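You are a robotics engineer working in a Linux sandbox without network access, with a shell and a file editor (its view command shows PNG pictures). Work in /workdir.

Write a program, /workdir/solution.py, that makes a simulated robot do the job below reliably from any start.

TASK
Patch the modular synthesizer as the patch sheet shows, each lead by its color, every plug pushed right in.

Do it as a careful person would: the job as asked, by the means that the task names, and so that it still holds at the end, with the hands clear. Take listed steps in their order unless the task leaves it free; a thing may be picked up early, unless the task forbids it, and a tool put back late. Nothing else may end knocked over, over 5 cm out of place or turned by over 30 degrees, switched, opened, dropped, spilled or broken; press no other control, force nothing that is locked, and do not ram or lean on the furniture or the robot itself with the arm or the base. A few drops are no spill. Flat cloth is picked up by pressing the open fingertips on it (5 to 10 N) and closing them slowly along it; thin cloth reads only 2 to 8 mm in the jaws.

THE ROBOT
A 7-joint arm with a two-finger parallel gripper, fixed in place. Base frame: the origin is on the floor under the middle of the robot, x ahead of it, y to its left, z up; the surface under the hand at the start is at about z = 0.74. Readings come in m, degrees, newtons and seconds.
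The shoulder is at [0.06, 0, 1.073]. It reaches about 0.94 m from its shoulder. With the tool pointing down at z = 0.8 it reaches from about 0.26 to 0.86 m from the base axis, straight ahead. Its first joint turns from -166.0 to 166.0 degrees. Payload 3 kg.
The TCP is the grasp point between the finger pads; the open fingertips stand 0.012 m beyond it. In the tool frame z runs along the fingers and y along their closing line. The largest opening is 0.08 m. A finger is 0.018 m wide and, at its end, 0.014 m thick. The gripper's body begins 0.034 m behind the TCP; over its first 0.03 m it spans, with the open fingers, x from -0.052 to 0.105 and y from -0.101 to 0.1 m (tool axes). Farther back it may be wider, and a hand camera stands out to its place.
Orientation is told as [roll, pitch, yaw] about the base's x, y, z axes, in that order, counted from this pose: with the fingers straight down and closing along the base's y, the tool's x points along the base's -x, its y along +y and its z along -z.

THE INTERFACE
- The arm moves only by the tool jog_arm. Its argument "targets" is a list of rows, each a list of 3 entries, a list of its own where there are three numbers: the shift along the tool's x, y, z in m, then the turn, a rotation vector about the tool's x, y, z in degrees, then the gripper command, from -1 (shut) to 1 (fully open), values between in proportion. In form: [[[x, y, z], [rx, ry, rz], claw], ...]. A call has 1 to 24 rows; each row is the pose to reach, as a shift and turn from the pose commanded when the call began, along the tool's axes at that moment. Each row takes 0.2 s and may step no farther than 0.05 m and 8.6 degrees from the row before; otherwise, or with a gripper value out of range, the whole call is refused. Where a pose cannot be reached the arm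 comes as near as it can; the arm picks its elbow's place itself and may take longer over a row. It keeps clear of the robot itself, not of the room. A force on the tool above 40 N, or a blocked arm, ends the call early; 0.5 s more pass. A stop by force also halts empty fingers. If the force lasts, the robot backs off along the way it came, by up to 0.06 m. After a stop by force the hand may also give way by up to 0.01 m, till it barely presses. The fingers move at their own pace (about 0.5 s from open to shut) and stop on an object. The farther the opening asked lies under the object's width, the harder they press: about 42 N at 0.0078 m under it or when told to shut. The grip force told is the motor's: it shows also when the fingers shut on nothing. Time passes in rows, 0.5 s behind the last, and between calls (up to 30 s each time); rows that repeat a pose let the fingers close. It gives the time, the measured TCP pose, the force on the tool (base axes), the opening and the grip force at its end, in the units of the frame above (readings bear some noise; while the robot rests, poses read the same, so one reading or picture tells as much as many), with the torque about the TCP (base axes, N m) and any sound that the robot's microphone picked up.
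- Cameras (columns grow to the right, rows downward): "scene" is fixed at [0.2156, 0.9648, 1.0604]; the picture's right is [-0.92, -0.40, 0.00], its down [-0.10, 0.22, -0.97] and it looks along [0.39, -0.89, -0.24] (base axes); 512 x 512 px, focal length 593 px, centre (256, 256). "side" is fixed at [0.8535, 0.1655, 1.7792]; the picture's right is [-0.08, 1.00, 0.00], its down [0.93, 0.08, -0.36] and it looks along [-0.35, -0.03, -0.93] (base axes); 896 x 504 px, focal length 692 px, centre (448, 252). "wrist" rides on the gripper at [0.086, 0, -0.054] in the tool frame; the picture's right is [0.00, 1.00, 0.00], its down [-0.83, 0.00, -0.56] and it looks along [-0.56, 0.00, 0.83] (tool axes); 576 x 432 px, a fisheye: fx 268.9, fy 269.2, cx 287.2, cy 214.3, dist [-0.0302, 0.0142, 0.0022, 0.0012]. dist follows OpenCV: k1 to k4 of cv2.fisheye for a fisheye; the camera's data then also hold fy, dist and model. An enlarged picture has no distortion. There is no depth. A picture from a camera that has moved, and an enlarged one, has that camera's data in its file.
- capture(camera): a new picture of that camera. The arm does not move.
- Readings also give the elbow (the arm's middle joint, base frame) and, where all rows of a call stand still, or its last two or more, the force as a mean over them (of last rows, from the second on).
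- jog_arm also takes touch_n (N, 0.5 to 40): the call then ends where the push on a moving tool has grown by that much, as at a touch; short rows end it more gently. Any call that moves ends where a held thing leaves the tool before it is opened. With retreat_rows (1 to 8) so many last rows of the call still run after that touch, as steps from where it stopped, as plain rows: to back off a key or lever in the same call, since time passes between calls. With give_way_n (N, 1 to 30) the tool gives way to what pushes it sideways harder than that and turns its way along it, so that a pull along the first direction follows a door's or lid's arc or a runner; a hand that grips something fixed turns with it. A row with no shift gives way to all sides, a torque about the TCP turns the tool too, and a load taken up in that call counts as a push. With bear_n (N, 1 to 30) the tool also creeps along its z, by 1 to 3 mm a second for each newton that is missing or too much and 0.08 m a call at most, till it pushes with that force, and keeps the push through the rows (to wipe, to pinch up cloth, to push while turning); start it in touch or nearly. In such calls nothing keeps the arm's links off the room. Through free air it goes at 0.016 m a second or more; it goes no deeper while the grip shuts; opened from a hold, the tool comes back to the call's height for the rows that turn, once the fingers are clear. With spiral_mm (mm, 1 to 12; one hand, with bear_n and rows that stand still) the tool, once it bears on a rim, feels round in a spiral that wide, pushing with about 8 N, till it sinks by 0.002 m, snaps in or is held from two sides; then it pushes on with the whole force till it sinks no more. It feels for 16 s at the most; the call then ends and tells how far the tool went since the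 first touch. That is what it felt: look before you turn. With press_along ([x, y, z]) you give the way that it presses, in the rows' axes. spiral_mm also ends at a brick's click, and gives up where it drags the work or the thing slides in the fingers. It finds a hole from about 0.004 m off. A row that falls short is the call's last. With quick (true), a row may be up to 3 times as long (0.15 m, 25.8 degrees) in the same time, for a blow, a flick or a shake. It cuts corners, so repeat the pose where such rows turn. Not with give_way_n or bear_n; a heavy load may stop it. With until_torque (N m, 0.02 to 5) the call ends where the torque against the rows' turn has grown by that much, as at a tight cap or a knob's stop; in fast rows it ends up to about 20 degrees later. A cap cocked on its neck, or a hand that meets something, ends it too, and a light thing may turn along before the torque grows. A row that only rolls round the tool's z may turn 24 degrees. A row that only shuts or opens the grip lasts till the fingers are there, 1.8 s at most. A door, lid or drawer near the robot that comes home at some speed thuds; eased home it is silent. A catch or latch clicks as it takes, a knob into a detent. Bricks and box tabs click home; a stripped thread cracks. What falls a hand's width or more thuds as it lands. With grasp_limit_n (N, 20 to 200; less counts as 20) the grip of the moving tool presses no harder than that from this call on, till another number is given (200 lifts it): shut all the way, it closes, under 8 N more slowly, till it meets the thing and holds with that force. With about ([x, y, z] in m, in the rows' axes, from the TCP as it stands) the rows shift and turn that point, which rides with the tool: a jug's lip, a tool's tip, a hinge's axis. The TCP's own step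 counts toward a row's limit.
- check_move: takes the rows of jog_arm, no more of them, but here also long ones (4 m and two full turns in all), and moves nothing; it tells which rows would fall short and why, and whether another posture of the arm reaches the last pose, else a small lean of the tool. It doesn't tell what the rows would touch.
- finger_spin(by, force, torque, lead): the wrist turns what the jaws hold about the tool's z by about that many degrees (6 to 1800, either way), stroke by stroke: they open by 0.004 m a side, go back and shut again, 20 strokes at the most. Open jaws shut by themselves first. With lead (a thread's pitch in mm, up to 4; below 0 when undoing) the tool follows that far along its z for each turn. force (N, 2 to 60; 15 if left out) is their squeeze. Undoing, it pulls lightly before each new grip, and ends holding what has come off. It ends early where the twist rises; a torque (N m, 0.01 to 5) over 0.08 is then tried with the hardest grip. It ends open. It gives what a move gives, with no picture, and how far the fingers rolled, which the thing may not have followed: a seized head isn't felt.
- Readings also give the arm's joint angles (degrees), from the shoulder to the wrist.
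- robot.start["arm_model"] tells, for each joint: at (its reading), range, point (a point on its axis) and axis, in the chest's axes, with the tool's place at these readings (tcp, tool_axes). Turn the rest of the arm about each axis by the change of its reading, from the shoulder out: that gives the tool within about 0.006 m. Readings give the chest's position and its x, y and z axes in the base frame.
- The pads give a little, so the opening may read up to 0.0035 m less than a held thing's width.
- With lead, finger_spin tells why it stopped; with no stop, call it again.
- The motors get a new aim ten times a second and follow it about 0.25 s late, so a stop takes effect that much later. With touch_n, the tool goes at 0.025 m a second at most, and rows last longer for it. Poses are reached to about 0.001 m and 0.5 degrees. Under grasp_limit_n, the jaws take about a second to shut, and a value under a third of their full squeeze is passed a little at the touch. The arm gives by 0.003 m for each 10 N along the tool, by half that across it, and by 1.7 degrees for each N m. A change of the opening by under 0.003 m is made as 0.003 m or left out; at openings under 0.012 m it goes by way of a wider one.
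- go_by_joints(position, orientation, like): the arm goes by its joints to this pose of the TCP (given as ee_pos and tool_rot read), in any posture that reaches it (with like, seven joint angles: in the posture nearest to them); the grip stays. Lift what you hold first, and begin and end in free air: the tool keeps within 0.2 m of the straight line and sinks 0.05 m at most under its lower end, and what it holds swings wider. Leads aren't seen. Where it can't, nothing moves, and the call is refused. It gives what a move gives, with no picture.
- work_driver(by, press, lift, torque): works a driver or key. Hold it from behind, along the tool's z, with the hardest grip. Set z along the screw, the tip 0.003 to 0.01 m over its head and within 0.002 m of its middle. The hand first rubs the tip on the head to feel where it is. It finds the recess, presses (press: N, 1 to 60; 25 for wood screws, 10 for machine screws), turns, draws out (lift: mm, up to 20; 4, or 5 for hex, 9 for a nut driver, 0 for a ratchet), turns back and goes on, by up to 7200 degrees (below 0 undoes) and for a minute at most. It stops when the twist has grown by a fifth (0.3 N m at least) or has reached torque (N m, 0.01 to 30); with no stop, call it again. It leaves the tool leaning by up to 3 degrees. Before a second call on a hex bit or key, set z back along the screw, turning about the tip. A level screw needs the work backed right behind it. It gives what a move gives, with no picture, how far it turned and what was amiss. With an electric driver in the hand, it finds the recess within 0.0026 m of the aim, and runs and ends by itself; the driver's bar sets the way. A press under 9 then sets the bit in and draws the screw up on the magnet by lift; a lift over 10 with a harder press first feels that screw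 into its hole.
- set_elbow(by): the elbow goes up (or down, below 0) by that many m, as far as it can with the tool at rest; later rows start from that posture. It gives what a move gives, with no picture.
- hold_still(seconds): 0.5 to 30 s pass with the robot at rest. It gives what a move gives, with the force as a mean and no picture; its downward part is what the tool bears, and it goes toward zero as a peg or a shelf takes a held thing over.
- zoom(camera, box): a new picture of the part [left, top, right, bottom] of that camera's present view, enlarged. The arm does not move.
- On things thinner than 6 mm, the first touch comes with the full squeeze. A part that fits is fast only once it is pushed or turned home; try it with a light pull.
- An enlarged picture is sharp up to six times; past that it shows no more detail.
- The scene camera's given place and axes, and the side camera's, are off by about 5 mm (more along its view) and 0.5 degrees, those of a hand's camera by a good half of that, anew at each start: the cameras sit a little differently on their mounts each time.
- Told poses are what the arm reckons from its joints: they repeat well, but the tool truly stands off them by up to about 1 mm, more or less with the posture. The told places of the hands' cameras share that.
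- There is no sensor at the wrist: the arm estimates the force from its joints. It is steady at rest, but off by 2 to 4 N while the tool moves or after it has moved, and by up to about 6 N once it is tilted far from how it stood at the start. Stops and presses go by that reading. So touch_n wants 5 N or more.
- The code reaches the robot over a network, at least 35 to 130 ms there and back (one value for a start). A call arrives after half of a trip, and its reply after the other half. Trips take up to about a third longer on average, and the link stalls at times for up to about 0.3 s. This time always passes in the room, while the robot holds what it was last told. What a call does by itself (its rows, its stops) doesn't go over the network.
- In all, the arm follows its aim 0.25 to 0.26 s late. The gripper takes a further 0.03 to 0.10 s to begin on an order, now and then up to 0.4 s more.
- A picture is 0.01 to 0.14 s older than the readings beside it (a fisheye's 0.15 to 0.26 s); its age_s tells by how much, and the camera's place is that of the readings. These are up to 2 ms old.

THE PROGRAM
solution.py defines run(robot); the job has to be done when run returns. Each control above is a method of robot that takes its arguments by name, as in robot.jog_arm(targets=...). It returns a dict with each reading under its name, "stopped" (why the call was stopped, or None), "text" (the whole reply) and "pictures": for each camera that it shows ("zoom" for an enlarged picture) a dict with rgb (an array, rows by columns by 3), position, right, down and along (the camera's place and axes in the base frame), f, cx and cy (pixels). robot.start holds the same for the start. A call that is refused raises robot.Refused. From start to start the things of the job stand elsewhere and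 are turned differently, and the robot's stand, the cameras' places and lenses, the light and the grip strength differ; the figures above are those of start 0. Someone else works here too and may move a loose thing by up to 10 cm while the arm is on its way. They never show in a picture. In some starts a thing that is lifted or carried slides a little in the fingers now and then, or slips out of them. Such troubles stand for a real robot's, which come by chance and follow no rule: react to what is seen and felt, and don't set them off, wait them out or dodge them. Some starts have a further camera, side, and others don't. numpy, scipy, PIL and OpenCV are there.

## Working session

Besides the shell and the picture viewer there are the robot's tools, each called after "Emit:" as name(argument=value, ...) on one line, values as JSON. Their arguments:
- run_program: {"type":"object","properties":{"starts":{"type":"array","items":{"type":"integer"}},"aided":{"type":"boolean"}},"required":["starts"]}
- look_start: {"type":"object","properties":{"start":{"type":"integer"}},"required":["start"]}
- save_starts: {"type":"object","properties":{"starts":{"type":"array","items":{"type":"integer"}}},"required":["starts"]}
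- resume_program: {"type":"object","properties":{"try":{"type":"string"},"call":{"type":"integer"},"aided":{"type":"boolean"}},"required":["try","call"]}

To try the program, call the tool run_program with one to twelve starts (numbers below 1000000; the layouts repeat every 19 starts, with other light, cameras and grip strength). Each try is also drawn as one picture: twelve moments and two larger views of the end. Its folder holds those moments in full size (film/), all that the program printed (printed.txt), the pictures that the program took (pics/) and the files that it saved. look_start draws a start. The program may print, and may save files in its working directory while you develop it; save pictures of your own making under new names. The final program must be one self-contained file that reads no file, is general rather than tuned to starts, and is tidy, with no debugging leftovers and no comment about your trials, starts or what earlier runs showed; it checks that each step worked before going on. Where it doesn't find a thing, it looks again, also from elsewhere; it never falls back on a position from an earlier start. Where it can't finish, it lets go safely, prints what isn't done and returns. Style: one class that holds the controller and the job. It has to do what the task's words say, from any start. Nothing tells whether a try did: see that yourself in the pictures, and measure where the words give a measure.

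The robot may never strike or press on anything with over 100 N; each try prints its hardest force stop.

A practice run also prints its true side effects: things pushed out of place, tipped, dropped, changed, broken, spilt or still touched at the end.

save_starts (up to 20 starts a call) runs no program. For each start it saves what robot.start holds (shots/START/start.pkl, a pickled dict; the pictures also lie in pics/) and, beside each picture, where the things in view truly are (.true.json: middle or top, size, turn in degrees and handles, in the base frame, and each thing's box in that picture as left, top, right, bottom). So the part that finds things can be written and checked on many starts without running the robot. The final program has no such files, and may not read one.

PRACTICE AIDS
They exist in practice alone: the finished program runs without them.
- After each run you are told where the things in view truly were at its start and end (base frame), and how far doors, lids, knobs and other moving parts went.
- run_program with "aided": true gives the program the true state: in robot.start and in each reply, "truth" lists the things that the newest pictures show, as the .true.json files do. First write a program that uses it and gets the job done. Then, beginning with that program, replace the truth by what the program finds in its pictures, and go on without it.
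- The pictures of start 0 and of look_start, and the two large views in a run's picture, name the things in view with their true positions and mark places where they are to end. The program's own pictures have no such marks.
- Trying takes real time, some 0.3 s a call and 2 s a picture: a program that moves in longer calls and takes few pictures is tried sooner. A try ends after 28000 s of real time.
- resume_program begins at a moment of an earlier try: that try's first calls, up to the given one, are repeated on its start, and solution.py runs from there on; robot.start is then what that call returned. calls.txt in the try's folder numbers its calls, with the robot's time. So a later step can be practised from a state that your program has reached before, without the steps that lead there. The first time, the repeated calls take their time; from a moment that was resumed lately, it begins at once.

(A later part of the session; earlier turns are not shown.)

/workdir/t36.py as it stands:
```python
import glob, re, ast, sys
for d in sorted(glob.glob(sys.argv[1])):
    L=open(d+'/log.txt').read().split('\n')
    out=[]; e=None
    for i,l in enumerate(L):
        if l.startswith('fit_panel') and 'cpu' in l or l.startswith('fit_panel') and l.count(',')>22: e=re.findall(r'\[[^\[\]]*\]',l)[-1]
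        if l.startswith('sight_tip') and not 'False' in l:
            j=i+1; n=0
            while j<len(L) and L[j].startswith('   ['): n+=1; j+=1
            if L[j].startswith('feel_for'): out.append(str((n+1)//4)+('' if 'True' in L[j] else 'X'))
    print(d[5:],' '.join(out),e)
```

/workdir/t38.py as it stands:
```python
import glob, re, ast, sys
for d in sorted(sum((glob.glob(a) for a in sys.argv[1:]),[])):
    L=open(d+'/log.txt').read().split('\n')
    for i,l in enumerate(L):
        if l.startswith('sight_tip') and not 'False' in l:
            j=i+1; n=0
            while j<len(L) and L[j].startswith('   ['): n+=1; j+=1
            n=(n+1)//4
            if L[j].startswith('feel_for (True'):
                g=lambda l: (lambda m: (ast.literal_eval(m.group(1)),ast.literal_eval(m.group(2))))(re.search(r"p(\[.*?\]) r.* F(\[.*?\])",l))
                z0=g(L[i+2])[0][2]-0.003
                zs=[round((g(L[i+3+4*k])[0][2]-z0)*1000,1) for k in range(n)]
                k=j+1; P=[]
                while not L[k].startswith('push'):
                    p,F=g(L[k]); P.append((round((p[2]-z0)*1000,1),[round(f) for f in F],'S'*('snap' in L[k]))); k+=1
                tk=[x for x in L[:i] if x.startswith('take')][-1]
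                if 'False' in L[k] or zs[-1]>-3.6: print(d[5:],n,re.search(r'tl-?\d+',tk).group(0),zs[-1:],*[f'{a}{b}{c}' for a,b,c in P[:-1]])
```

```bash
cd /workdir && cat src/p7_job.py; cat mk.sh; cat src/dev.py | head -120
```

```text
    # ------------------------------------------------------------------ the job

    def pull_out(self, colour, plugs, pinch, outward, hidden):
        """Pulls a lead some way out from under the case, as straight as the arm allows."""
        side = np.sign(self.to_panel(pinch)[1])
        plugs = sorted(plugs, key=lambda plug: np.linalg.norm(self.tail(plug) - pinch)
                       + 0.5 * side * self.to_panel(self.tail(plug))[1])
        for share, turn, rise, plug in itertools.product((1, 0.6), (0, 0.35, -0.35, 0.7, -0.7), (0.25, 0.5), plugs):
            length = np.linalg.norm(self.tail(plug) - pinch) + share * min(max(hidden, 0.03) + 0.02, 0.11)
            way = Rotation.from_rotvec(-side * turn * self.UP).apply(outward) * np.cos(rise) + self.UP * np.sin(rise)
            pull = pinch + length * way - self.tail(plug)
            goals = [self.grasp_pose(plug, lean) for lean in (0.0, 0.7)]
            if any(self.plan([(position + pull, axes)])[1] > 0.22 for position, axes in goals):
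                other = plugs[0] if plug is plugs[-1] else plugs[-1]
                spots = self.parking_spots(colour, self.middle(plug) + pull * (1, 1, 0), self.middle(other))
                if self.shift(colour, plug, self.ready(spots[:2]), pull):
                    return
        raise self.Trouble("no way was found to pull it from under the case")

    def free_lead(self, colour, plugs, entries, hidden):
        """One step toward freeing a lead that runs under the case.

        Where a foot or a cheek holds the lead, the case is pushed off it. Otherwise the lead is pulled,
        and a corner that comes along with it is lifted back.
        """
        pinch = entries.mean(0)
        inward = self.unit((pinch - np.mean([self.middle(plug) for plug in plugs], axis=0)) * (1, 1, 0))
        u, v, _ = self.to_panel(pinch)
        side = np.sign(v)
        foot = self.from_panel(self.FRONT_FOOT[0], self.FRONT_FOOT[1] * side) - pinch
        in_loop = not self.pulls[colour] and abs(np.cross(inward, foot)[2]) < 0.025 and foot @ inward < hidden / 2
        depth = self.CASE_HALF[1] - min(side * self.to_panel(np.r_[entries, entries + inward * hidden / 2])[:, 1])
        self.case_home = self.case if self.case_home is None else self.case_home
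        pushed_off = side * self.to_panel(self.case_home[:3])[1] > 0.02
        self.pulls[colour] += 1
        if in_loop or (self.snags.pop(colour, 0) or pushed_off) and depth < 0.07:
            self.move_case(side, np.clip(depth + 0.006, 0.025, 0.08))
        elif self.way_home() and not pushed_off:
            self.move_case(*self.way_home())
        else:
            outward = -inward if u < -0.06 else self.unit(np.array([-0.4, side, 0])) @ self.panel_axes()
            self.pull_out(colour, plugs, pinch, outward, hidden)

    def restore_case(self, colour, plugs):
        """Drags a freed lead off the case's own place or, once it is off, puts the case back there."""
        points, masks = self.trace_lead(colour)
        back_home = self.case_home[:3] - self.case[:3]
        aside = back_home @ self.panel_axes()[1]
        if abs(aside) > 0.02 and (self.case_distance(points[masks[colour]] - back_home) < 0.005).any():
            side = np.sign(aside)
            outer = max(side * self.to_panel(self.middle(plug))[1] for plug in plugs)
            spots = self.parking_spots(colour, self.from_panel(-0.19, side * (outer - 0.33), -self.CASE_HEIGHT))
            plug = min(plugs, key=lambda plug: np.linalg.norm(self.middle(plug) - spots[0]))
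            if np.linalg.norm(self.middle(plug) - spots[0]) > 0.08 and self.shift(colour, plug, self.ready(spots)):
                return
        self.put_case_back()

    def begin_lead(self, colour, jacks, troubles):
        """One step toward a lead's first plug: frees the lead, lays a plug ready or pushes it in."""
        plugs, crowding = self.find_plugs(colour, 2)
        caught = self.pulls[colour] < 8 + 4 * self.snags[colour] and self.caught_at(colour)
        if caught:
            return self.free_lead(colour, plugs, *caught)
        if self.way_home():
            return self.restore_case(colour, plugs)
        choices = sorted(zip(plugs, plugs[::-1], crowding), reverse=troubles % 2 == 1, key=lambda choice: (
            choice[2] - min(self.case_distance(self.middle(choice[0])), 0.12)))
        jacks = sorted(jacks, key=lambda name: self.JACKS[name][1])
        for plug, other, crowded in choices:
            left = np.cross(plug[1], self.middle(other) - self.middle(plug))[2] >= 0
            jack = jacks[0 if left else 1]
            way = crowded < 0.04 and self.plan_insertion(plug, jack, side=1 if left else -1)
            if way:
                return self.insert(colour, plug, jack, way)
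        for plug, other, _ in choices:
            spots = self.ready(self.parking_spots(colour, self.middle(plug), self.middle(other), self.middle(plug)))
            if self.shift(colour, plug, (spot for spot in spots if self.plan_insertion(spot, jacks[0]))):
                return None
        return self.stir(colour)

    def finish_lead(self, colour, jacks):
        """One step toward a lead's second plug: lays it ready or pushes it in."""
        jack, first = sorted(jacks, key=lambda name: name in self.seated)
        (plug,), (crowded,) = self.find_plugs(colour, 1)
        way = crowded < 0.04 and self.plan_insertion(plug, jack, first)
        if way:
            return self.insert(colour, plug, jack, way)
        self.shifts[colour] += 1
        near = self.from_panel(-0.145, self.JACKS[first][1], -self.CASE_HEIGHT)
        leaning = self.ready(self.parking_spots(colour, near, gap=0.06)[:3], self.LEANING)
        flat = self.ready(self.parking_spots(colour, near, self.middle(plug), gap=0.11))
        spots = flat + leaning if self.shifts[colour] % 3 == 0 else leaning + flat
        spots.sort(key=lambda spot: not self.plan_insertion(spot, jack, first))
        if not (self.shift(colour, plug, spots[:4], high=True) or self.shift(colour, plug, flat)):
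            self.stir(colour)
        return None

    def stir(self, colour):
        """Takes a lead by its cable and lifts it back over the table's edge, away from the case, or aside."""
        place = self.last_seen.setdefault(colour, self.from_panel(-0.14, 0, -self.CASE_HEIGHT))
        self.look_at(place, 0.32, self.case[3], 0.4)
        self.overview = self.capture()
        jack = next((jack for jack, held in self.seated.items() if held == colour), None)
        piece = (jack or not self.caught_at(colour)) and self.cable_piece(colour)
        at_edge = piece and self.from_edge(self.middle(piece)) < 0.03
        back, moves = self.panel_axes()[0], []
        if at_edge:
            spots = self.parking_spots(colour, self.middle(piece) + 0.1 * back, gap=0.06)[:2]
            moves = [(piece, [self.lying(spot, self.case[3] + turn) for spot in spots for turn in (1.4, -1.4)])]
        elif jack:
            hole = self.from_panel(*self.JACKS[jack])
            for piece in self.cable_in_air(colour, jack):
                slack = 0.3 - 1.3 * np.linalg.norm(self.middle(piece) - place)
                goal = hole - np.clip(min(slack, self.from_edge(hole) - 0.06), 0.11, 0.17) * back
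                axis = self.unit(self.unit(piece[1] * (1, 1, 0)) + back)
                moves.append((piece, [(goal - self.HOLD * axis, axis)]))
        elif piece:
            middle = self.middle(piece)
            spots = self.parking_spots(colour, middle + 0.1 * self.unit(middle - place), middle, place)
            moves = [(piece, self.ready(spots))]
        if not any(self.shift(colour, piece, spots, high=at_edge, by_cable=True) for piece, spots in moves):
            raise self.Trouble("no way was found to take its cable")

    def recover(self):
        """Takes a held plug back to where it was picked up, and lifts the hand clear."""
        if self.trail and self.state["opening"] > 0.001:
            try:
                for pose, joints in self.trail[:0:-1]:
                    self.glide(pose, joints)
                self.lay_down(self.trail[0][0])
            except self.Trouble:
                self.jog(self.trail[0][0][0] + 0.01 * self.UP, step=0.01, touch_n=10)
        self.trail = []
        self.set_opening(max(self.opening, self.GAP))
        self.jog(np.r_[self.pose[0][:2], max(self.pose[0][2], self.TABLE_Z + 0.14)])

    def attempt(self, colour, step, *arguments):
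        """Runs a step and clears up after it if it goes wrong; tells whether it worked."""
        try:
            step(*arguments)
            return True
        except (self.Trouble, self.robot.Refused) as trouble:
            print(f"{colour} lead: {trouble}" if colour else trouble)
            self.snags[colour] += isinstance(trouble, self.Snag)
            self.recover()
            return False

    def advance(self, colour, jacks, troubles):
        """The next step for a lead."""
        self.check_case()
        if any(jack in self.seated for jack in jacks):
            self.finish_lead(colour, jacks)
        else:
            self.begin_lead(colour, jacks, troubles)

    def patch_lead(self, colour, jacks):
        """Works on a lead until both its plugs are in, or too much has gone wrong."""
        troubles = 0
        for _ in range(16):
            if troubles == 4 or all(jack in self.seated for jack in jacks):
                return
            if not self.attempt(colour, self.advance, colour, jacks, troubles):
                troubles += 1
                if troubles % 2 == 0:
                    self.attempt(colour, self.stir, colour)

    def patch_row(self, patch):
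        """Patches some leads and looks all plugs over, again and again while something is amiss."""
        for _ in range(3):
            for colour, jacks in patch.items():
                self.patch_lead(colour, jacks)
                if self.case_home is not None:
                    self.attempt(colour, self.put_case_back)
            self.sure.clear()
            self.attempt(None, self.check_case)
            for jack, colour in list(self.seated.items()):
                self.attempt(colour, self.make_sure, jack)
            if all(jack in self.seated for jacks in patch.values() for jack in jacks):
                return

    def survey(self):
        """Finds the synthesizer, reads the sheet and notes where the leads lie."""
        self.find_case()
        self.calibrate()
        patch = self.read_sheet()
        for v in (0.33, -0.33):
            place = self.from_panel(-0.07, v, -self.CASE_HEIGHT)
            self.look_at(place, 0.36, self.case[3], 0.3)
            picture = self.capture()
            for colour in patch:
                spots = [spot for spot in self.plug_spots(picture, colour, place) if self.to_panel(spot)[0] < 0.08]
                if len(spots) >= 2:
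                    self.last_seen[colour] = np.median(spots, axis=0)
        return patch

    def run(self):
        """The job: the back row of jacks first, since plugs in the front row would be in the hand's way."""
        for _ in range(3):
            try:
                patch = self.survey()
                break
            except (self.Trouble, self.robot.Refused) as trouble:
                print(trouble)
        else:
            print("Not done: no lead is patched.")
            return
        order = sorted(patch, key=lambda colour: abs(self.to_panel(self.last_seen.get(colour, self.case[:3]))[1]))
        rows = {colour: min(self.JACKS[jack][0] for jack in patch[colour]) for colour in order}
        for row in sorted(set(rows.values()), reverse=True):
            self.patch_row({colour: patch[colour] for colour in order if rows[colour] == row})
        self.attempt(None, self.check_case)
        missing = [f"{colour} plug in {jack}" for colour in patch for jack in patch[colour] if jack not in self.sure]
        print("Not done: " + ", ".join(missing) if missing else "All leads are patched.")
#!/bin/bash
# mk.sh            -> clean solution;  mk.sh x.py -> solution with dev harness and x.py
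cd /workdir/src
cat p[0-8]_*.py | sed -e :a -e '/^\n*$/{$d;N;ba' -e '}' > ../main.py; cat p9_tail.py >> ../main.py
if [ $# -gt 0 ]; then cat ../main.py dev.py "$@" > ../solution.py; else cp ../main.py ../solution.py; fi
python3 -m py_compile ../solution.py


# ======================= dev harness =======================
import time, pickle, traceback, json
LOG = open('log.txt', 'w')
def log(*a):
    print(*a, file=LOG); LOG.flush()
def r4(x, n=4): return np.round(np.asarray(x, float), n).tolist()
class Proxy:
    def __init__(s, robot):
        s._r = robot; s.start = robot.start; s.Refused = robot.Refused; s.n = 0; s.truth = None; s.t = 0
    def __getattr__(s, name):
        f = getattr(s._r, name)
        def g(**kw):
            s.n += 1
            try: o = f(**kw)
            except s.Refused as e:
                log(f'   [{s.n}] {name} REFUSED {e} {str(kw)[:0] + str([r4(v, 2) for v in kw.values()]) if name[0] == "g" else ""}'); s.n -= 1; raise
            if 'truth' in o: s.truth = o['truth']
            s.t = o.get('t', s.t)
            if name in ('jog_arm', 'go_by_joints'):
                heard = [l for l in o['text'].split('\n') if l.startswith('heard')]
                log(f"   [{s.n}] {name[:3]} t{o['t']} p{o['ee_pos']} r{o['tool_rot']} F{o['wrist_force']} op{o['opening']} q{np.round(o['joint angles']).astype(int).tolist()}", (o['stopped'] or '')[:60], *heard)
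            elif name in ('capture', 'zoom'):
                log(f'   [{s.n}] {name}')
            return o
        return g
def trace(name, show=lambda s, a, r: ''):
    f = getattr(Patcher, name)
    def g(s, *a, **k):
        t = time.process_time()
        try: r = f(s, *a, **k)
        except Patcher.Trouble as e:
            log(f'{name} TROUBLE {e}'); raise
        log(f'{name} {show(s, a, r)} ' + (f'cpu{time.process_time()-t:.0f}' if time.process_time()-t > 3 else ''))
        return r
    setattr(Patcher, name, g)
trace('fit_panel', lambda s, a, r: (r, [len(f) for _, f in a[0]], r4(s.case), r4(s.errors * 1000, 1)))
def pl(s, plug):
    a = plug[1] @ s.panel_axes().T
    return f"{np.round(s.to_panel(s.middle(plug)) * 1000).astype(int).tolist()} hd{np.degrees(np.arctan2(a[1], a[0])):.0f} tl{np.degrees(np.arcsin(a[2])):.0f}"
def true_err(s, colour, plug):
    T = [t for t in (s.robot.truth or []) if t['name'] == colour + ' patch plug']
    if not T: return ''
    c = plug[0] + 0.0115 * plug[1]; t = min(T, key=lambda t: np.linalg.norm(t['centre'] - c))
    return f"err{r4((np.array(t['centre']) - c) @ s.panel_axes().T * 1000, 1)} T{90 - t.get('tilt', 0)}"
trace('find_plugs', lambda s, a, r: (a[0], [pl(s, p) + f' cr{c:.2f} ' + true_err(s, a[0], p) for p, c in zip(r[0], r[1])]))
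trace('caught_at', lambda s, a, r: r and (r4(s.to_panel(r[0].mean(0)), 3), r4(np.sort(s.to_panel(r[0])[:, 1])[[0, -1]], 3), round(r[1], 3)))
def att(s, R): return np.round(Rotation.from_matrix(s.panel_axes() @ R @ s.TOOL_DOWN).as_euler('xyz', degrees=True)).astype(int).tolist()
trace('take', lambda s, a, r: (a[0], att(s, a[2][1]), pl(s, r), true_err(s, a[0] or '', r)))
trace('plan_insertion', lambda s, a, r: (pl(s, a[0]), a[1], r is not None))
trace('plan_shift', lambda s, a, r: (pl(s, a[0]), '->', pl(s, a[1]), a[3] and 'high' or a[2] is not None and r4(a[2] @ s.panel_axes().T, 2), r is not None))
trace('feel_for', lambda s, a, r: (r, att(s, s.pose[1])))
trace('push', lambda s, a, r: r)
_attempt = Patcher.attempt
class Enough(BaseException): pass
LIMIT = 8
def attempt(s, *a):
    ok = _attempt(s, *a)
    s.bad = getattr(s, 'bad', 0) + (not ok)
    if s.bad >= LIMIT: raise Enough()
    return ok
Patcher.attempt = attempt
trace('move_case', lambda s, a, r: r4(a))
trace('reach_down', lambda s, a, r: (r, round(float(s.opening), 3))); trace('put_aside'); trace('stir'); trace('press_home'); trace('put_case_back'); trace('unfold', lambda s, a, r: r)
trace('cable_in_air', lambda s, a, r: [pl(s, p) for p in r])
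trace('cable_piece', lambda s, a, r: r and pl(s, r))
trace('sight_hole', lambda s, a, r: (a[0], r is not None and r4((s.to_panel(r) - np.r_[s.JACKS[a[0]], 0]) * 1000, 1)))
def tip_err(s, a, r):
    T = [t for t in (s.robot.truth or []) if t['name'] == a[0] + ' patch plug']
    if not T or r is None: return r is not None
    t = min(T, key=lambda t: np.linalg.norm(t['centre'] - s.pose[0]))
    return r4((np.array(t['centre']) - 0.0255 * s.UP - s.pose[0] - s.pose[1] @ r) @ s.panel_axes().T * 1000, 1), 'T', t.get('tilt')
trace('sight_tip', tip_err)
trace('stands_in', lambda s, a, r: (a, r[0] and round(float(r[0]) * 1000, 2))); trace('rock', lambda s, a, r: r); trace('plug_in', lambda s, a, r: (r, a[1] in s.firm))
trace('fit_either_way', lambda s, a, r: (len(a[0]), pl(s, r[0]), round(r[1], 2), true_err(s, a[1], r[0])))
trace('read_sheet', lambda s, a, r: len(r))
trace('find_case', lambda s, a, r: r4(s.case))
for name in ('begin_lead', 'finish_lead'): trace(name, lambda s, a, r: '=' * 10)
def run(robot):
    s = Patcher(Proxy(robot))
    try: s.run()
    except Enough: log('GAVE UP')
    finally: log('END', s.robot.t, 'cpu', time.process_time())
```

Emit:
run_program(starts=[52,53,54,55,56,57,58,59,60,61,62,63])

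```text
start 52: the program ran to its end; ended at 1228 s after 856 calls; force stops 0; side effects: none; picture: runs/039_start52/film.png
truly, at the start (base frame, m): yellow patch lead middle [0.586, 0.302, 0.743]; yellow patch plug middle [0.483, 0.269, 0.746], turned -63.0 degrees; yellow patch plug middle [0.501, 0.236, 0.746], turned -63.0 degrees; green patch lead middle [-0.011, 0.712, 0.743]; green patch plug middle [-0.084, 0.633, 0.746], turned -33.0 degrees; green patch plug middle [-0.052, 0.612, 0.746], turned -33.0 degrees; red patch lead middle [0.405, 0.208, 0.743]; red patch plug middle [0.33, 0.13, 0.746], turned -34.0 degrees; red patch plug middle [0.361, 0.109, 0.746], turned -34.0 degrees; blue patch lead middle [0.069, 0.523, 0.743]; blue patch plug middle [0.06, 0.469, 0.746], turned -68.0 degrees; blue patch plug middle [0.074, 0.434, 0.746], turned -68.0 degrees; purple patch lead middle [0.573, 0.113, 0.743]; purple patch plug middle [0.47, 0.08, 0.746], turned -62.0 degrees; purple patch plug middle [0.488, 0.046, 0.746], turned -62.0 degrees; modular synthesizer middle [0.274, 0.422, 0.77], turned -45.0 degrees
truly, at the end (base frame, m): yellow patch lead middle [0.224, 0.558, 0.848]; yellow patch plug middle [0.152, 0.542, 0.798], turned -101.0 degrees; yellow patch plug middle [0.205, 0.489, 0.798], turned -35.0 degrees; green patch lead middle [0.235, 0.484, 0.86]; green patch plug middle [0.15, 0.487, 0.798], turned -116.0 degrees; green patch plug middle [0.231, 0.407, 0.798], turned -45.0 degrees; red patch lead middle [0.316, 0.462, 0.859]; red patch plug middle [0.232, 0.462, 0.798], turned -88.0 degrees; red patch plug middle [0.313, 0.382, 0.798], turned -44.0 degrees; blue patch lead middle [0.302, 0.36, 0.805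]; blue patch plug middle [0.34, 0.355, 0.798], turned -43.0 degrees; blue patch plug middle [0.367, 0.328, 0.798], turned 27.0 degrees; purple patch lead middle [0.335, 0.386, 0.852]; purple patch plug middle [0.258, 0.38, 0.798], turned -44.0 degrees; purple patch plug middle [0.339, 0.3, 0.798], turned 36.0 degrees; modular synthesizer middle [0.273, 0.422, 0.77], turned -45.0 degrees
All leads are patched.

start 53: the program ran to its end; ended at 1297 s after 974 calls; force stops 0; side effects: none; picture: runs/039_start53/film.png
truly, at the start (base frame, m): yellow patch lead middle [0.633, 0.192, 0.743]; yellow patch plug middle [0.525, 0.189, 0.746], turned -78.0 degrees; yellow patch plug middle [0.533, 0.152, 0.746], turned -78.0 degrees; green patch lead middle [0.204, 0.699, 0.743]; green patch plug middle [0.108, 0.651, 0.746], turned -54.0 degrees; green patch plug middle [0.13, 0.621, 0.746], turned -54.0 degrees; red patch lead middle [0.778, 0.229, 0.744]; red patch plug middle [0.673, 0.206, 0.746], turned -66.0 degrees; red patch plug middle [0.687, 0.17, 0.746], turned -65.0 degrees; blue patch lead middle [0.277, 0.599, 0.743]; blue patch plug middle [0.182, 0.558, 0.746], turned -68.0 degrees; blue patch plug middle [0.196, 0.523, 0.746], turned -68.0 degrees; purple patch lead middle [0.788, 0.248, 0.745]; purple patch plug middle [0.746, 0.143, 0.746], turned -12.0 degrees; purple patch plug middle [0.792, 0.144, 0.746], turned -10.0 degrees
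truly, at the end (base frame, m): yellow patch lead middle [0.426, 0.641, 0.827]; yellow patch plug middle [0.372, 0.613, 0.798], turned -34.0 degrees; yellow patch plug middle [0.432, 0.566, 0.798], turned 96.0 degrees; green patch lead middle [0.452, 0.573, 0.858]; green patch plug middle [0.377, 0.558, 0.798], turned -37.0 degrees; green patch plug middle [0.467, 0.488, 0.798], turned 36.0 degrees; red patch lead middle [0.545, 0.554, 0.848]; red patch plug middle [0.462, 0.543, 0.798], turned -67.0 degrees; red patch plug middle [0.552, 0.473, 0.798], turned -27.0 degrees; blue patch lead middle [0.615, 0.495, 0.823]; blue patch plug middle [0.582, 0.449, 0.798], turned -41.0 degrees; blue patch plug middle [0.612, 0.426, 0.798], turned -44.0 degrees; purple patch lead middle [0.573, 0.458, 0.855]; purple patch plug middle [0.497, 0.465, 0.798], turned 12.0 degrees; purple patch plug middle [0.587, 0.395, 0.798], turned 145.0 degrees; modular synthesizer middle [0.507, 0.508, 0.77], turned -38.0 degrees
All leads are patched.

start 54: the program ran to its end; ended at 1377 s after 1026 calls; force stops 0; side effects: none; picture: runs/039_start54/film.png
truly, at the start (base frame, m): yellow patch lead middle [0.642, 0.22, 0.743]; yellow patch plug middle [0.553, 0.159, 0.746], turned -46.0 degrees; yellow patch plug middle [0.579, 0.132, 0.746], turned -46.0 degrees; green patch lead middle [0.162, 0.628, 0.744]; green patch plug middle [0.069, 0.571, 0.746], turned -47.0 degrees; green patch plug middle [0.096, 0.543, 0.746], turned -49.0 degrees; red patch lead middle [0.564, 0.11, 0.743]; red patch plug middle [0.47, 0.067, 0.746], turned -17.0 degrees; red patch plug middle [0.507, 0.056, 0.746], turned -17.0 degrees; blue patch lead middle [0.154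, 0.567, 0.743]; blue patch plug middle [0.108, 0.469, 0.746], turned -16.0 degrees; blue patch plug middle [0.145, 0.459, 0.746], turned -16.0 degrees; purple patch lead middle [0.723, 0.054, 0.743]; purple patch plug middle [0.625, 0.008, 0.746], turned -55.0 degrees; purple patch plug middle [0.647, -0.023, 0.746], turned -55.0 degrees
truly, at the end (base frame, m): yellow patch lead middle [0.396, 0.504, 0.833]; yellow patch plug middle [0.362, 0.447, 0.798], turned -47.0 degrees; yellow patch plug middle [0.33, 0.515, 0.798], turned 18.0 degrees; green patch lead middle [0.386, 0.421, 0.847]; green patch plug middle [0.31, 0.464, 0.798], turned 157.0 degrees; green patch plug middle [0.358, 0.361, 0.798], turned -64.0 degrees; red patch lead middle [0.381, 0.328, 0.82]; red patch plug middle [0.379, 0.412, 0.798], turned 113.0 degrees; red patch plug middle [0.427, 0.309, 0.798], turned -64.0 degrees; blue patch lead middle [0.507, 0.287, 0.851]; blue patch plug middle [0.443, 0.274, 0.798], turned -60.0 degrees; blue patch plug middle [0.459, 0.24, 0.798], turned -28.0 degrees; purple patch lead middle [0.454, 0.292, 0.853]; purple patch plug middle [0.375, 0.326, 0.798], turned -179.0 degrees; purple patch plug middle [0.423, 0.223, 0.798], turned -76.0 degrees; modular synthesizer middle [0.403, 0.36, 0.77], turned -65.0 degrees
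All leads are patched.

start 55: the program ran to its end; ended at 1281 s after 914 calls; force stops 0; side effects: none; picture: runs/039_start55/film.png
truly, at the start (base frame, m): yellow patch lead middle [0.631, 0.44, 0.743]; yellow patch plug middle [0.584, 0.343, 0.746], turned -16.0 degrees; yellow patch plug middle [0.62, 0.332, 0.746], turned -16.0 degrees; green patch lead middle [0.225, 0.797, 0.743]; green patch plug middle [0.117, 0.802, 0.746], turned -83.0 degrees; green patch plug middle [0.122, 0.764, 0.746], turned -83.0 degrees; red patch lead middle [0.609, 0.293, 0.743]; red patch plug middle [0.518, 0.231, 0.746], turned -28.0 degrees; red patch plug middle [0.551, 0.213, 0.746], turned -28.0 degrees; blue patch lead middle [0.251, 0.624, 0.743]; blue patch plug middle [0.165, 0.559, 0.746], turned -43.0 degrees; blue patch plug middle [0.193, 0.533, 0.746], turned -43.0 degrees; purple patch lead middle [0.787, 0.319, 0.743]; purple patch plug middle [0.699, 0.256, 0.746], turned -44.0 degrees; purple patch plug middle [0.727, 0.229, 0.746], turned -44.0 degrees; modular synthesizer middle [0.414, 0.563, 0.77], turned -39.0 degrees
truly, at the end (base frame, m): yellow patch lead middle [0.374, 0.688, 0.834]; yellow patch plug middle [0.294, 0.684, 0.798], turned -175.0 degrees; yellow patch plug middle [0.352, 0.635, 0.798], turned -43.0 degrees; green patch lead middle [0.375, 0.636, 0.848]; green patch plug middle [0.385, 0.556, 0.798], turned 46.0 degrees; green patch plug middle [0.297, 0.629, 0.798], turned -40.0 degrees; red patch lead middle [0.468, 0.598, 0.844]; red patch plug middle [0.381, 0.611, 0.798], turned -120.0 degrees; red patch plug middle [0.468, 0.538, 0.798], turned -36.0 degrees; blue patch lead middle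 [0.545, 0.558, 0.844]; blue patch plug middle [0.498, 0.514, 0.798], turned -55.0 degrees; blue patch plug middle [0.527, 0.489, 0.798], turned -42.0 degrees; purple patch lead middle [0.492, 0.546, 0.851]; purple patch plug middle [0.414, 0.532, 0.798], turned -39.0 degrees; purple patch plug middle [0.501, 0.459, 0.798], turned 16.0 degrees; modular synthesizer middle [0.425, 0.575, 0.77], turned -40.0 degrees
yellow lead: something was under the fingers
All leads are patched.

start 56: the program ran to its end; ended at 1034 s after 721 calls; force stops 0; side effects: none; picture: runs/039_start56/film.png
truly, at the start (base frame, m): yellow patch lead middle [0.593, 0.306, 0.743]; yellow patch plug middle [0.509, 0.237, 0.746], turned -41.0 degrees; yellow patch plug middle [0.538, 0.212, 0.746], turned -41.0 degrees; green patch lead middle [0.091, 0.771, 0.743]; green patch plug middle [0.018, 0.692, 0.746], turned -33.0 degrees; green patch plug middle [0.05, 0.671, 0.746], turned -33.0 degrees; red patch lead middle [0.571, 0.203, 0.743]; red patch plug middle [0.477, 0.147, 0.746], turned -47.0 degrees; red patch plug middle [0.503, 0.12, 0.746], turned -47.0 degrees; blue patch lead middle [0.095, 0.59, 0.743]; blue patch plug middle [-0.002, 0.543, 0.746], turned -54.0 degrees; blue patch plug middle [0.02, 0.512, 0.746], turned -54.0 degrees; purple patch lead middle [0.665, 0.223, 0.743]; purple patch plug middle [0.579, 0.159, 0.746], turned -44.0 degrees; purple patch plug middle [0.606, 0.132, 0.746], turned -44.0 degrees; modular synthesizer middle [0.346, 0.45, 0.77], turned -32.0 degrees
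truly, at the end (base frame, m): yellow patch lead middle [0.263, 0.574, 0.844]; yellow patch plug middle [0.201, 0.54, 0.798], turned -30.0 degrees; yellow patch plug middle [0.266, 0.5, 0.798], turned 31.0 degrees; green patch lead middle [0.286, 0.509, 0.851]; green patch plug middle [0.212, 0.486, 0.798], turned -43.0 degrees; green patch plug middle [0.309, 0.426, 0.798], turned 56.0 degrees; red patch lead middle [0.384, 0.497, 0.836]; red patch plug middle [0.298, 0.48, 0.798], turned -107.0 degrees; red patch plug middle [0.395, 0.42, 0.798], turned -32.0 degrees; blue patch lead middle [0.471, 0.441, 0.823]; blue patch plug middle [0.427, 0.4, 0.798], turned -31.0 degrees; blue patch plug middle [0.459, 0.38, 0.798], turned 104.0 degrees; purple patch lead middle [0.412, 0.43, 0.853]; purple patch plug middle [0.341, 0.406, 0.798], turned -31.0 degrees; purple patch plug middle [0.438, 0.346, 0.798], turned 72.0 degrees; modular synthesizer middle [0.346, 0.45, 0.77], turned -32.0 degrees
All leads are patched.

start 57: the program ran to its end; ended at 1046 s after 775 calls; force stops 0; side effects: none; picture: runs/039_start57/film.png
truly, at the start (base frame, m): yellow patch lead middle [0.513, 0.004, 0.743]; yellow patch plug middle [0.415, -0.041, 0.746], turned -56.0 degrees; yellow patch plug middle [0.436, -0.072, 0.746], turned -56.0 degrees; green patch lead middle [0.605, 0.535, 0.743]; green patch plug middle [0.498, 0.52, 0.746], turned -72.0 degrees; green patch plug middle [0.51, 0.484, 0.746], turned -72.0 degrees; red patch lead middle [0.657, -0.258, 0.743]; red patch plug middle [0.563, -0.204, 0.746], turned -109.0 degrees; red patch plug middle [0.55, -0.24, 0.746], turned -109.0 degrees; blue patch lead middle [0.521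, 0.394, 0.743]; blue patch plug middle [0.415, 0.375, 0.746], turned -70.0 degrees; blue patch plug middle [0.428, 0.34, 0.746], turned -70.0 degrees; purple patch lead middle [0.529, -0.263, 0.743]; purple patch plug middle [0.421, -0.254, 0.746], turned -60.0 degrees; purple patch plug middle [0.439, -0.287, 0.746], turned -60.0 degrees; modular synthesizer middle [0.587, 0.16, 0.77], turned -85.0 degrees
truly, at the end (base frame, m): yellow patch lead middle [0.61, 0.335, 0.85]; yellow patch plug middle [0.578, 0.255, 0.798], turned -45.0 degrees; yellow patch plug middle [0.573, 0.331, 0.798], turned -72.0 degrees; green patch lead middle [0.596, 0.228, 0.853]; green patch plug middle [0.535, 0.29, 0.798], turned 166.0 degrees; green patch plug middle [0.543, 0.177, 0.798], turned -86.0 degrees; red patch lead middle [0.643, 0.171, 0.841]; red patch plug middle [0.58, 0.217, 0.798], turned -85.0 degrees; red patch plug middle [0.588, 0.103, 0.798], turned -1.0 degrees; blue patch lead middle [0.648, 0.05, 0.822]; blue patch plug middle [0.59, 0.065, 0.798], turned -63.0 degrees; blue patch plug middle [0.593, 0.028, 0.798], turned 4.0 degrees; purple patch lead middle [0.591, 0.063, 0.855]; purple patch plug middle [0.545, 0.139, 0.798], turned -78.0 degrees; purple patch plug middle [0.553, 0.025, 0.798], turned -73.0 degrees; modular synthesizer middle [0.584, 0.16, 0.77], turned -86.0 degrees
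All leads are patched.

start 58: the program ran to its end; ended at 1047 s after 734 calls; force stops 0; side effects: none; picture: runs/039_start58/film.png
truly, at the start (base frame, m): yellow patch lead middle [0.507, -0.213, 0.743]; yellow patch plug middle [0.401, -0.185, 0.746], turned -89.0 degrees; yellow patch plug middle [0.402, -0.223, 0.746], turned -89.0 degrees; green patch lead middle [0.632, 0.409, 0.743]; green patch plug middle [0.527, 0.386, 0.746], turned -68.0 degrees; green patch plug middle [0.541, 0.351, 0.746], turned -68.0 degrees; red patch lead middle [0.559, -0.339, 0.743]; red patch plug middle [0.458, -0.302, 0.746], turned -100.0 degrees; red patch plug middle [0.451, -0.339, 0.746], turned -100.0 degrees; blue patch lead middle [0.556, 0.323, 0.743]; blue patch plug middle [0.448, 0.321, 0.746], turned -79.0 degrees; blue patch plug middle [0.455, 0.283, 0.746], turned -79.0 degrees; purple patch lead middle [0.602, -0.411, 0.743]; purple patch plug middle [0.495, -0.421, 0.746], turned -74.0 degrees; purple patch plug middle [0.505, -0.458, 0.746], turned -74.0 degrees; modular synthesizer middle [0.543, 0.014, 0.77], turned -97.0 degrees
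truly, at the end (base frame, m): yellow patch lead middle [0.614, 0.12, 0.828]; yellow patch plug middle [0.565, 0.183, 0.798], turned 169.0 degrees; yellow patch plug middle [0.556, 0.108, 0.798], turned -110.0 degrees; green patch lead middle [0.573, 0.081, 0.847]; green patch plug middle [0.521, 0.151, 0.798], turned -166.0 degrees; green patch plug middle [0.506, 0.038, 0.798], turned -97.0 degrees; red patch lead middle [0.602, 0.002, 0.834]; red patch plug middle [0.551, 0.07, 0.798], turned -167.0 degrees; red patch plug middle [0.536, -0.043, 0.798], turned -97.0 degrees; blue patch lead middle [0.587, -0.113, 0.827]; blue patch plug middle [0.531, -0.08, 0.798], turned -74.0 degrees; blue patch plug middle [0.526, -0.118, 0.798], turned -35.0 degrees; purple patch lead middle [0.542, -0.077, 0.853]; purple patch plug middle [0.501, 0.0, 0.798], turned 169.0 degrees; purple patch plug middle [0.487, -0.113, 0.798], turned -97.0 degrees; modular synthesizer middle [0.543, 0.014, 0.77], turned -97.0 degrees
All leads are patched.

start 59: the program ran to its end; ended at 1159 s after 823 calls; force stops 0; side effects: none; picture: runs/039_start59/film.png
truly, at the start (base frame, m): yellow patch lead middle [0.593, 0.234, 0.743]; yellow patch plug middle [0.485, 0.24, 0.746], turned -57.0 degrees; yellow patch plug middle [0.506, 0.209, 0.746], turned -57.0 degrees; green patch lead middle [0.205, 0.673, 0.743]; green patch plug middle [0.099, 0.65, 0.746], turned -68.0 degrees; green patch plug middle [0.114, 0.615, 0.746], turned -68.0 degrees; red patch lead middle [0.757, 0.255, 0.743]; red patch plug middle [0.669, 0.193, 0.746], turned -45.0 degrees; red patch plug middle [0.696, 0.166, 0.746], turned -43.0 degrees; blue patch lead middle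 [0.411, 0.692, 0.743]; blue patch plug middle [0.309, 0.657, 0.746], turned -61.0 degrees; blue patch plug middle [0.327, 0.624, 0.746], turned -61.0 degrees; purple patch lead middle [0.856, 0.232, 0.743]; purple patch plug middle [0.799, 0.143, 0.746], turned -24.0 degrees; purple patch plug middle [0.828, 0.125, 0.746], turned -20.0 degrees; modular synthesizer middle [0.492, 0.445, 0.77], turned -51.0 degrees
truly, at the end (base frame, m): yellow patch lead middle [0.418, 0.499, 0.815]; yellow patch plug middle [0.385, 0.579, 0.798], turned -75.0 degrees; yellow patch plug middle [0.432, 0.52, 0.798], turned -51.0 degrees; green patch lead middle [0.451, 0.518, 0.869]; green patch plug middle [0.377, 0.524, 0.798], turned -51.0 degrees; green patch plug middle [0.448, 0.435, 0.798], turned 7.0 degrees; red patch lead middle [0.541, 0.469, 0.825]; red patch plug middle [0.456, 0.49, 0.798], turned -170.0 degrees; red patch plug middle [0.527, 0.401, 0.798], turned -62.0 degrees; blue patch lead middle [0.611, 0.398, 0.832]; blue patch plug middle [0.551, 0.371, 0.798], turned -49.0 degrees; blue patch plug middle [0.575, 0.342, 0.798], turned 37.0 degrees; purple patch lead middle [0.558, 0.391, 0.855]; purple patch plug middle [0.472, 0.406, 0.798], turned -137.0 degrees; purple patch plug middle [0.543, 0.317, 0.798], turned -51.0 degrees; modular synthesizer middle [0.492, 0.446, 0.77], turned -51.0 degrees
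All leads are patched.

start 60: the program ran to its end; ended at 1186 s after 870 calls; force stops 0; side effects: none; picture: runs/039_start60/film.png
truly, at the start (base frame, m): yellow patch lead middle [0.519, 0.175, 0.743]; yellow patch plug middle [0.444, 0.097, 0.746], turned -34.0 degrees; yellow patch plug middle [0.476, 0.076, 0.746], turned -34.0 degrees; green patch lead middle [0.243, 0.665, 0.744]; green patch plug middle [0.135, 0.659, 0.746], turned -78.0 degrees; green patch plug middle [0.145, 0.622, 0.746], turned -75.0 degrees; red patch lead middle [0.698, 0.203, 0.743]; red patch plug middle [0.63, 0.119, 0.746], turned -29.0 degrees; red patch plug middle [0.664, 0.1, 0.746], turned -29.0 degrees; blue patch lead middle [0.222, 0.607, 0.743]; blue patch plug middle [0.152, 0.525, 0.746], turned -32.0 degrees; blue patch plug middle [0.184, 0.504, 0.746], turned -31.0 degrees; purple patch lead middle [0.657, 0.057, 0.743]; purple patch plug middle [0.568, -0.009, 0.746], turned -30.0 degrees; purple patch plug middle [0.601, -0.028, 0.746], turned -30.0 degrees; modular synthesizer middle [0.411, 0.385, 0.77], turned -35.0 degrees
truly, at the end (base frame, m): yellow patch lead middle [0.333, 0.51, 0.828]; yellow patch plug middle [0.332, 0.439, 0.798], turned -24.0 degrees; yellow patch plug middle [0.271, 0.484, 0.798], turned -33.0 degrees; green patch lead middle [0.348, 0.441, 0.846]; green patch plug middle [0.371, 0.362, 0.798], turned 48.0 degrees; green patch plug middle [0.278, 0.429, 0.797], turned -36.0 degrees; red patch lead middle [0.442, 0.436, 0.839]; red patch plug middle [0.363, 0.417, 0.798], turned -35.0 degrees; red patch plug middle [0.456, 0.351, 0.798], turned 28.0 degrees; blue patch lead middle [0.53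, 0.374, 0.836]; blue patch plug middle [0.487, 0.328, 0.798], turned -31.0 degrees; blue patch plug middle [0.518, 0.306, 0.798], turned 50.0 degrees; purple patch lead middle [0.482, 0.343, 0.849]; purple patch plug middle [0.402, 0.34, 0.798], turned -35.0 degrees; purple patch plug middle [0.494, 0.274, 0.798], turned -41.0 degrees; modular synthesizer middle [0.41, 0.384, 0.77], turned -36.0 degrees
All leads are patched.

start 61: the program ran to its end; ended at 1068 s after 740 calls; force stops 0; side effects: none; picture: runs/039_start61/film.png
truly, at the start (base frame, m): yellow patch lead middle [0.595, -0.097, 0.743]; yellow patch plug middle [0.492, -0.063, 0.746], turned -98.0 degrees; yellow patch plug middle [0.487, -0.1, 0.746], turned -98.0 degrees; green patch lead middle [0.472, 0.575, 0.743]; green patch plug middle [0.367, 0.598, 0.746], turned -92.0 degrees; green patch plug middle [0.365, 0.561, 0.746], turned -92.0 degrees; red patch lead middle [0.432, -0.15, 0.743]; red patch plug middle [0.338, -0.096, 0.746], turned -110.0 degrees; red patch plug middle [0.325, -0.131, 0.746], turned -110.0 degrees; blue patch lead middle [0.445, 0.346, 0.743]; blue patch plug middle [0.347, 0.391, 0.746], turned -105.0 degrees; blue patch plug middle [0.337, 0.354, 0.746], turned -105.0 degrees; purple patch lead middle [0.5, -0.246, 0.743]; purple patch plug middle [0.394, -0.263, 0.746], turned -71.0 degrees; purple patch plug middle [0.406, -0.299, 0.746], turned -71.0 degrees; modular synthesizer middle [0.542, 0.184, 0.77], turned -107.0 degrees
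truly, at the end (base frame, m): yellow patch lead middle [0.628, 0.285, 0.83]; yellow patch plug middle [0.588, 0.35, 0.798], turned 140.0 degrees; yellow patch plug middle [0.566, 0.277, 0.798], turned -109.0 degrees; green patch lead middle [0.576, 0.252, 0.864]; green patch plug middle [0.539, 0.325, 0.798], turned -137.0 degrees; green patch plug middle [0.506, 0.216, 0.798], turned -106.0 degrees; red patch lead middle [0.597, 0.179, 0.837]; red patch plug middle [0.555, 0.241, 0.798], turned -106.0 degrees; red patch plug middle [0.523, 0.131, 0.798], turned -40.0 degrees; blue patch lead middle [0.569, 0.06, 0.841]; blue patch plug middle [0.513, 0.095, 0.798], turned -152.0 degrees; blue patch plug middle [0.502, 0.059, 0.798], turned -108.0 degrees; purple patch lead middle [0.534, 0.107, 0.864]; purple patch plug middle [0.496, 0.179, 0.798], turned -130.0 degrees; purple patch plug middle [0.464, 0.07, 0.798], turned -131.0 degrees; modular synthesizer middle [0.539, 0.186, 0.77], turned -106.0 degrees
All leads are patched.

start 62: the program ran to its end; ended at 1283 s after 953 calls; force stops 0; side effects: none; picture: runs/039_start62/film.png
truly, at the start (base frame, m): yellow patch lead middle [0.466, 0.16, 0.743]; yellow patch plug middle [0.371, 0.107, 0.746], turned -51.0 degrees; yellow patch plug middle [0.395, 0.077, 0.746], turned -51.0 degrees; green patch lead middle [0.107, 0.693, 0.744]; green patch plug middle [0.008, 0.646, 0.746], turned -54.0 degrees; green patch plug middle [0.035, 0.615, 0.746], turned -56.0 degrees; red patch lead middle [0.616, 0.216, 0.743]; red patch plug middle [0.53, 0.15, 0.746], turned -43.0 degrees; red patch plug middle [0.558, 0.124, 0.746], turned -43.0 degrees; blue patch lead middle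 [0.063, 0.6, 0.743]; blue patch plug middle [-0.017, 0.527, 0.746], turned -37.0 degrees; blue patch plug middle [0.013, 0.503, 0.746], turned -37.0 degrees; purple patch lead middle [0.662, 0.156, 0.743]; purple patch plug middle [0.585, 0.081, 0.746], turned -36.0 degrees; purple patch plug middle [0.615, 0.059, 0.746], turned -36.0 degrees; modular synthesizer middle [0.278, 0.42, 0.77], turned -33.0 degrees
truly, at the end (base frame, m): yellow patch lead middle [0.181, 0.548, 0.829]; yellow patch plug middle [0.135, 0.512, 0.798], turned -5.0 degrees; yellow patch plug middle [0.198, 0.471, 0.798], turned 78.0 degrees; green patch lead middle [0.231, 0.468, 0.849]; green patch plug middle [0.145, 0.458, 0.798], turned -164.0 degrees; green patch plug middle [0.241, 0.396, 0.798], turned -32.0 degrees; red patch lead middle [0.309, 0.469, 0.86]; red patch plug middle [0.23, 0.451, 0.798], turned -34.0 degrees; red patch plug middle [0.326, 0.389, 0.798], turned 6.0 degrees; blue patch lead middle [0.394, 0.413, 0.826]; blue patch plug middle [0.358, 0.368, 0.798], turned -15.0 degrees; blue patch plug middle [0.39, 0.348, 0.798], turned 114.0 degrees; purple patch lead middle [0.342, 0.39, 0.859]; purple patch plug middle [0.273, 0.376, 0.798], turned 70.0 degrees; purple patch plug middle [0.369, 0.314, 0.798], turned 33.0 degrees; modular synthesizer middle [0.278, 0.42, 0.77], turned -33.0 degrees
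purple lead: the arm could not follow the way
All leads are patched.

start 63: the program ran to its end; ended at 1082 s after 757 calls; force stops 0; side effects: none; picture: runs/039_start63/film.png
truly, at the start (base frame, m): yellow patch lead middle [0.561, 0.149, 0.743]; yellow patch plug middle [0.455, 0.122, 0.746], turned -67.0 degrees; yellow patch plug middle [0.473, 0.089, 0.746], turned -67.0 degrees; green patch lead middle [0.124, 0.726, 0.743]; green patch plug middle [0.051, 0.647, 0.746], turned -32.0 degrees; green patch plug middle [0.083, 0.626, 0.746], turned -32.0 degrees; red patch lead middle [0.659, 0.178, 0.744]; red patch plug middle [0.583, 0.101, 0.746], turned -33.0 degrees; red patch plug middle [0.617, 0.077, 0.746], turned -33.0 degrees; blue patch lead middle [0.192, 0.516, 0.743]; blue patch plug middle [0.117, 0.437, 0.746], turned -33.0 degrees; blue patch plug middle [0.149, 0.417, 0.746], turned -33.0 degrees; purple patch lead middle [0.701, 0.075, 0.743]; purple patch plug middle [0.649, -0.02, 0.746], turned -19.0 degrees; purple patch plug middle [0.685, -0.032, 0.746], turned -19.0 degrees; modular synthesizer middle [0.407, 0.411, 0.77], turned -39.0 degrees
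truly, at the end (base frame, m): yellow patch lead middle [0.342, 0.542, 0.841]; yellow patch plug middle [0.274, 0.518, 0.798], turned -89.0 degrees; yellow patch plug middle [0.333, 0.471, 0.798], turned -29.0 degrees; green patch lead middle [0.363, 0.461, 0.858]; green patch plug middle [0.278, 0.463, 0.798], turned -130.0 degrees; green patch plug middle [0.367, 0.392, 0.798], turned -14.0 degrees; red patch lead middle [0.447, 0.453, 0.833]; red patch plug middle [0.362, 0.447, 0.798], turned -85.0 degrees; red patch plug middle [0.451, 0.375, 0.798], turned -40.0 degrees; blue patch lead middle [0.522, 0.393, 0.831]; blue patch plug middle [0.481, 0.351, 0.798], turned -35.0 degrees; blue patch plug middle [0.51, 0.327, 0.798], turned 75.0 degrees; purple patch lead middle [0.481, 0.372, 0.862]; purple patch plug middle [0.396, 0.368, 0.798], turned -106.0 degrees; purple patch plug middle [0.485, 0.296, 0.798], turned -39.0 degrees; modular synthesizer middle [0.407, 0.411, 0.77], turned -39.0 degrees
All leads are patched.
```

```bash
cd /workdir; for d in runs/039_*; do echo $d $(grep -c '^rock' $d/log.txt) rock, $(grep -c '^press_home' $d/log.txt) press, $(grep -c 'TROUBLE' $d/log.txt) trouble, $(grep '^plug_in' $d/log.txt | sort | uniq -c | tr '\n' ' '); done; python t36.py 'runs/039*' | tail -15; python t38.py 2>&1 | tail -15
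```

```text
runs/039_start52 0 rock, 0 press, 0 trouble, 1 plug_in (True, True) 9 plug_in (np.True_, True)
runs/039_start53 1 rock, 0 press, 0 trouble, 5 plug_in (True, True) 5 plug_in (np.True_, True)
runs/039_start54 0 rock, 0 press, 0 trouble, 1 plug_in (True, True) 9 plug_in (np.True_, True)
runs/039_start55 0 rock, 0 press, 3 trouble, 10 plug_in (np.True_, True)
runs/039_start56 0 rock, 0 press, 0 trouble, 4 plug_in (True, True) 6 plug_in (np.True_, True)
runs/039_start57 0 rock, 0 press, 0 trouble, 10 plug_in (np.True_, True)
runs/039_start58 0 rock, 0 press, 0 trouble, 10 plug_in (np.True_, True)
runs/039_start59 1 rock, 1 press, 0 trouble, 10 plug_in (np.True_, True)
runs/039_start60 2 rock, 2 press, 0 trouble, 1 plug_in (True, False) 4 plug_in (True, True) 5 plug_in (np.True_, True)
runs/039_start61 0 rock, 0 press, 0 trouble, 6 plug_in (True, True) 4 plug_in (np.True_, True)
runs/039_start62 0 rock, 0 press, 1 trouble, 3 plug_in (True, True) 7 plug_in (np.True_, True)
runs/039_start63 1 rock, 0 press, 0 trouble, 10 plug_in (np.True_, True)
039_start52 1 1 1 1 1 1 2 1 1 1 [2.1, -1.5, 5.0, 1.8, -5.5, -4.4, 0.0, -0.9, -0.2, -0.2, -0.9, 0.1, -0.0]
039_start53 1 1 1 1 1 1 1 1 5 1 [0.0, -0.2, 0.5, 4.1, -4.6, -2.9, 0.0, -0.4, -0.2, -0.4, 0.9, -0.2, -0.0]
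039_start54 1 1 1 1 1 1 2 2 2 2 [-1.9, -2.1, -3.3, 1.9, 3.9, -3.8, 0.0, -2.0, -0.5, 0.6, 0.1, -0.2, -0.1]
039_start55 1 1 2 1 1 1 1 1 1 1 [1.6, 0.5, 1.7, -1.6, 3.8, -5.3, -0.0, -0.1, -0.2, 0.3, 0.1, 0.4, -0.1]
039_start56 1 1 1 1 2 1 1 1 2 1 [-1.3, 2.3, 6.2, -3.2, -3.5, -6.7, -0.0, -0.0, 0.9, -0.8, -0.3, -0.2, -0.1]
039_start57 1 1 1 2 1 1 1 1 1 2 [-1.6, 2.1, 4.1, -3.0, -0.0, -4.4, 0.0, -0.4, -0.1, 0.0, -0.6, -0.1, -0.1]
039_start58 2 1 1 1 1 1 1 1 1 1 [-1.7, -0.1, 1.4, 2.6, 7.6, -6.3, 0.0, -0.4, 0.5, 0.1, -0.5, -0.4, -0.2]
039_start59 1 1 1 1 1 1 1 1 1 1 [-0.7, 1.7, -1.2, -1.7, -3.3, 0.0, 0.0, -0.4, 0.5, -0.4, 0.4, 0.4, 0.1]
039_start60 2 1 2 1 1 1 1 1 1 12 [-2.5, 3.3, 0.1, 3.1, -0.5, 2.4, -0.0, -0.0, -0.1, -0.8, 0.3, -0.0, 0.1]
039_start61 1 1 1 1 2 1 1 1 1 1 [-0.9, 1.7, 3.1, -2.6, -2.1, -2.3, 0.0, -0.1, 0.5, -0.5, -0.1, 0.3, -0.0]
039_start62 3 1 1 1 2 1 13 1 15 2 [0.9, -0.7, -0.6, 3.5, -2.4, 1.5, 0.0, -1.0, 0.1, -0.1, -0.2, 0.9, 0.1]
039_start63 1 1 5 1 1 1 1 1 1 1 [0.3, -3.3, -1.8, 5.1, 1.2, 1.1, 0.0, -1.5, 0.6, -0.2, -0.5, -0.1, 0.0]
```

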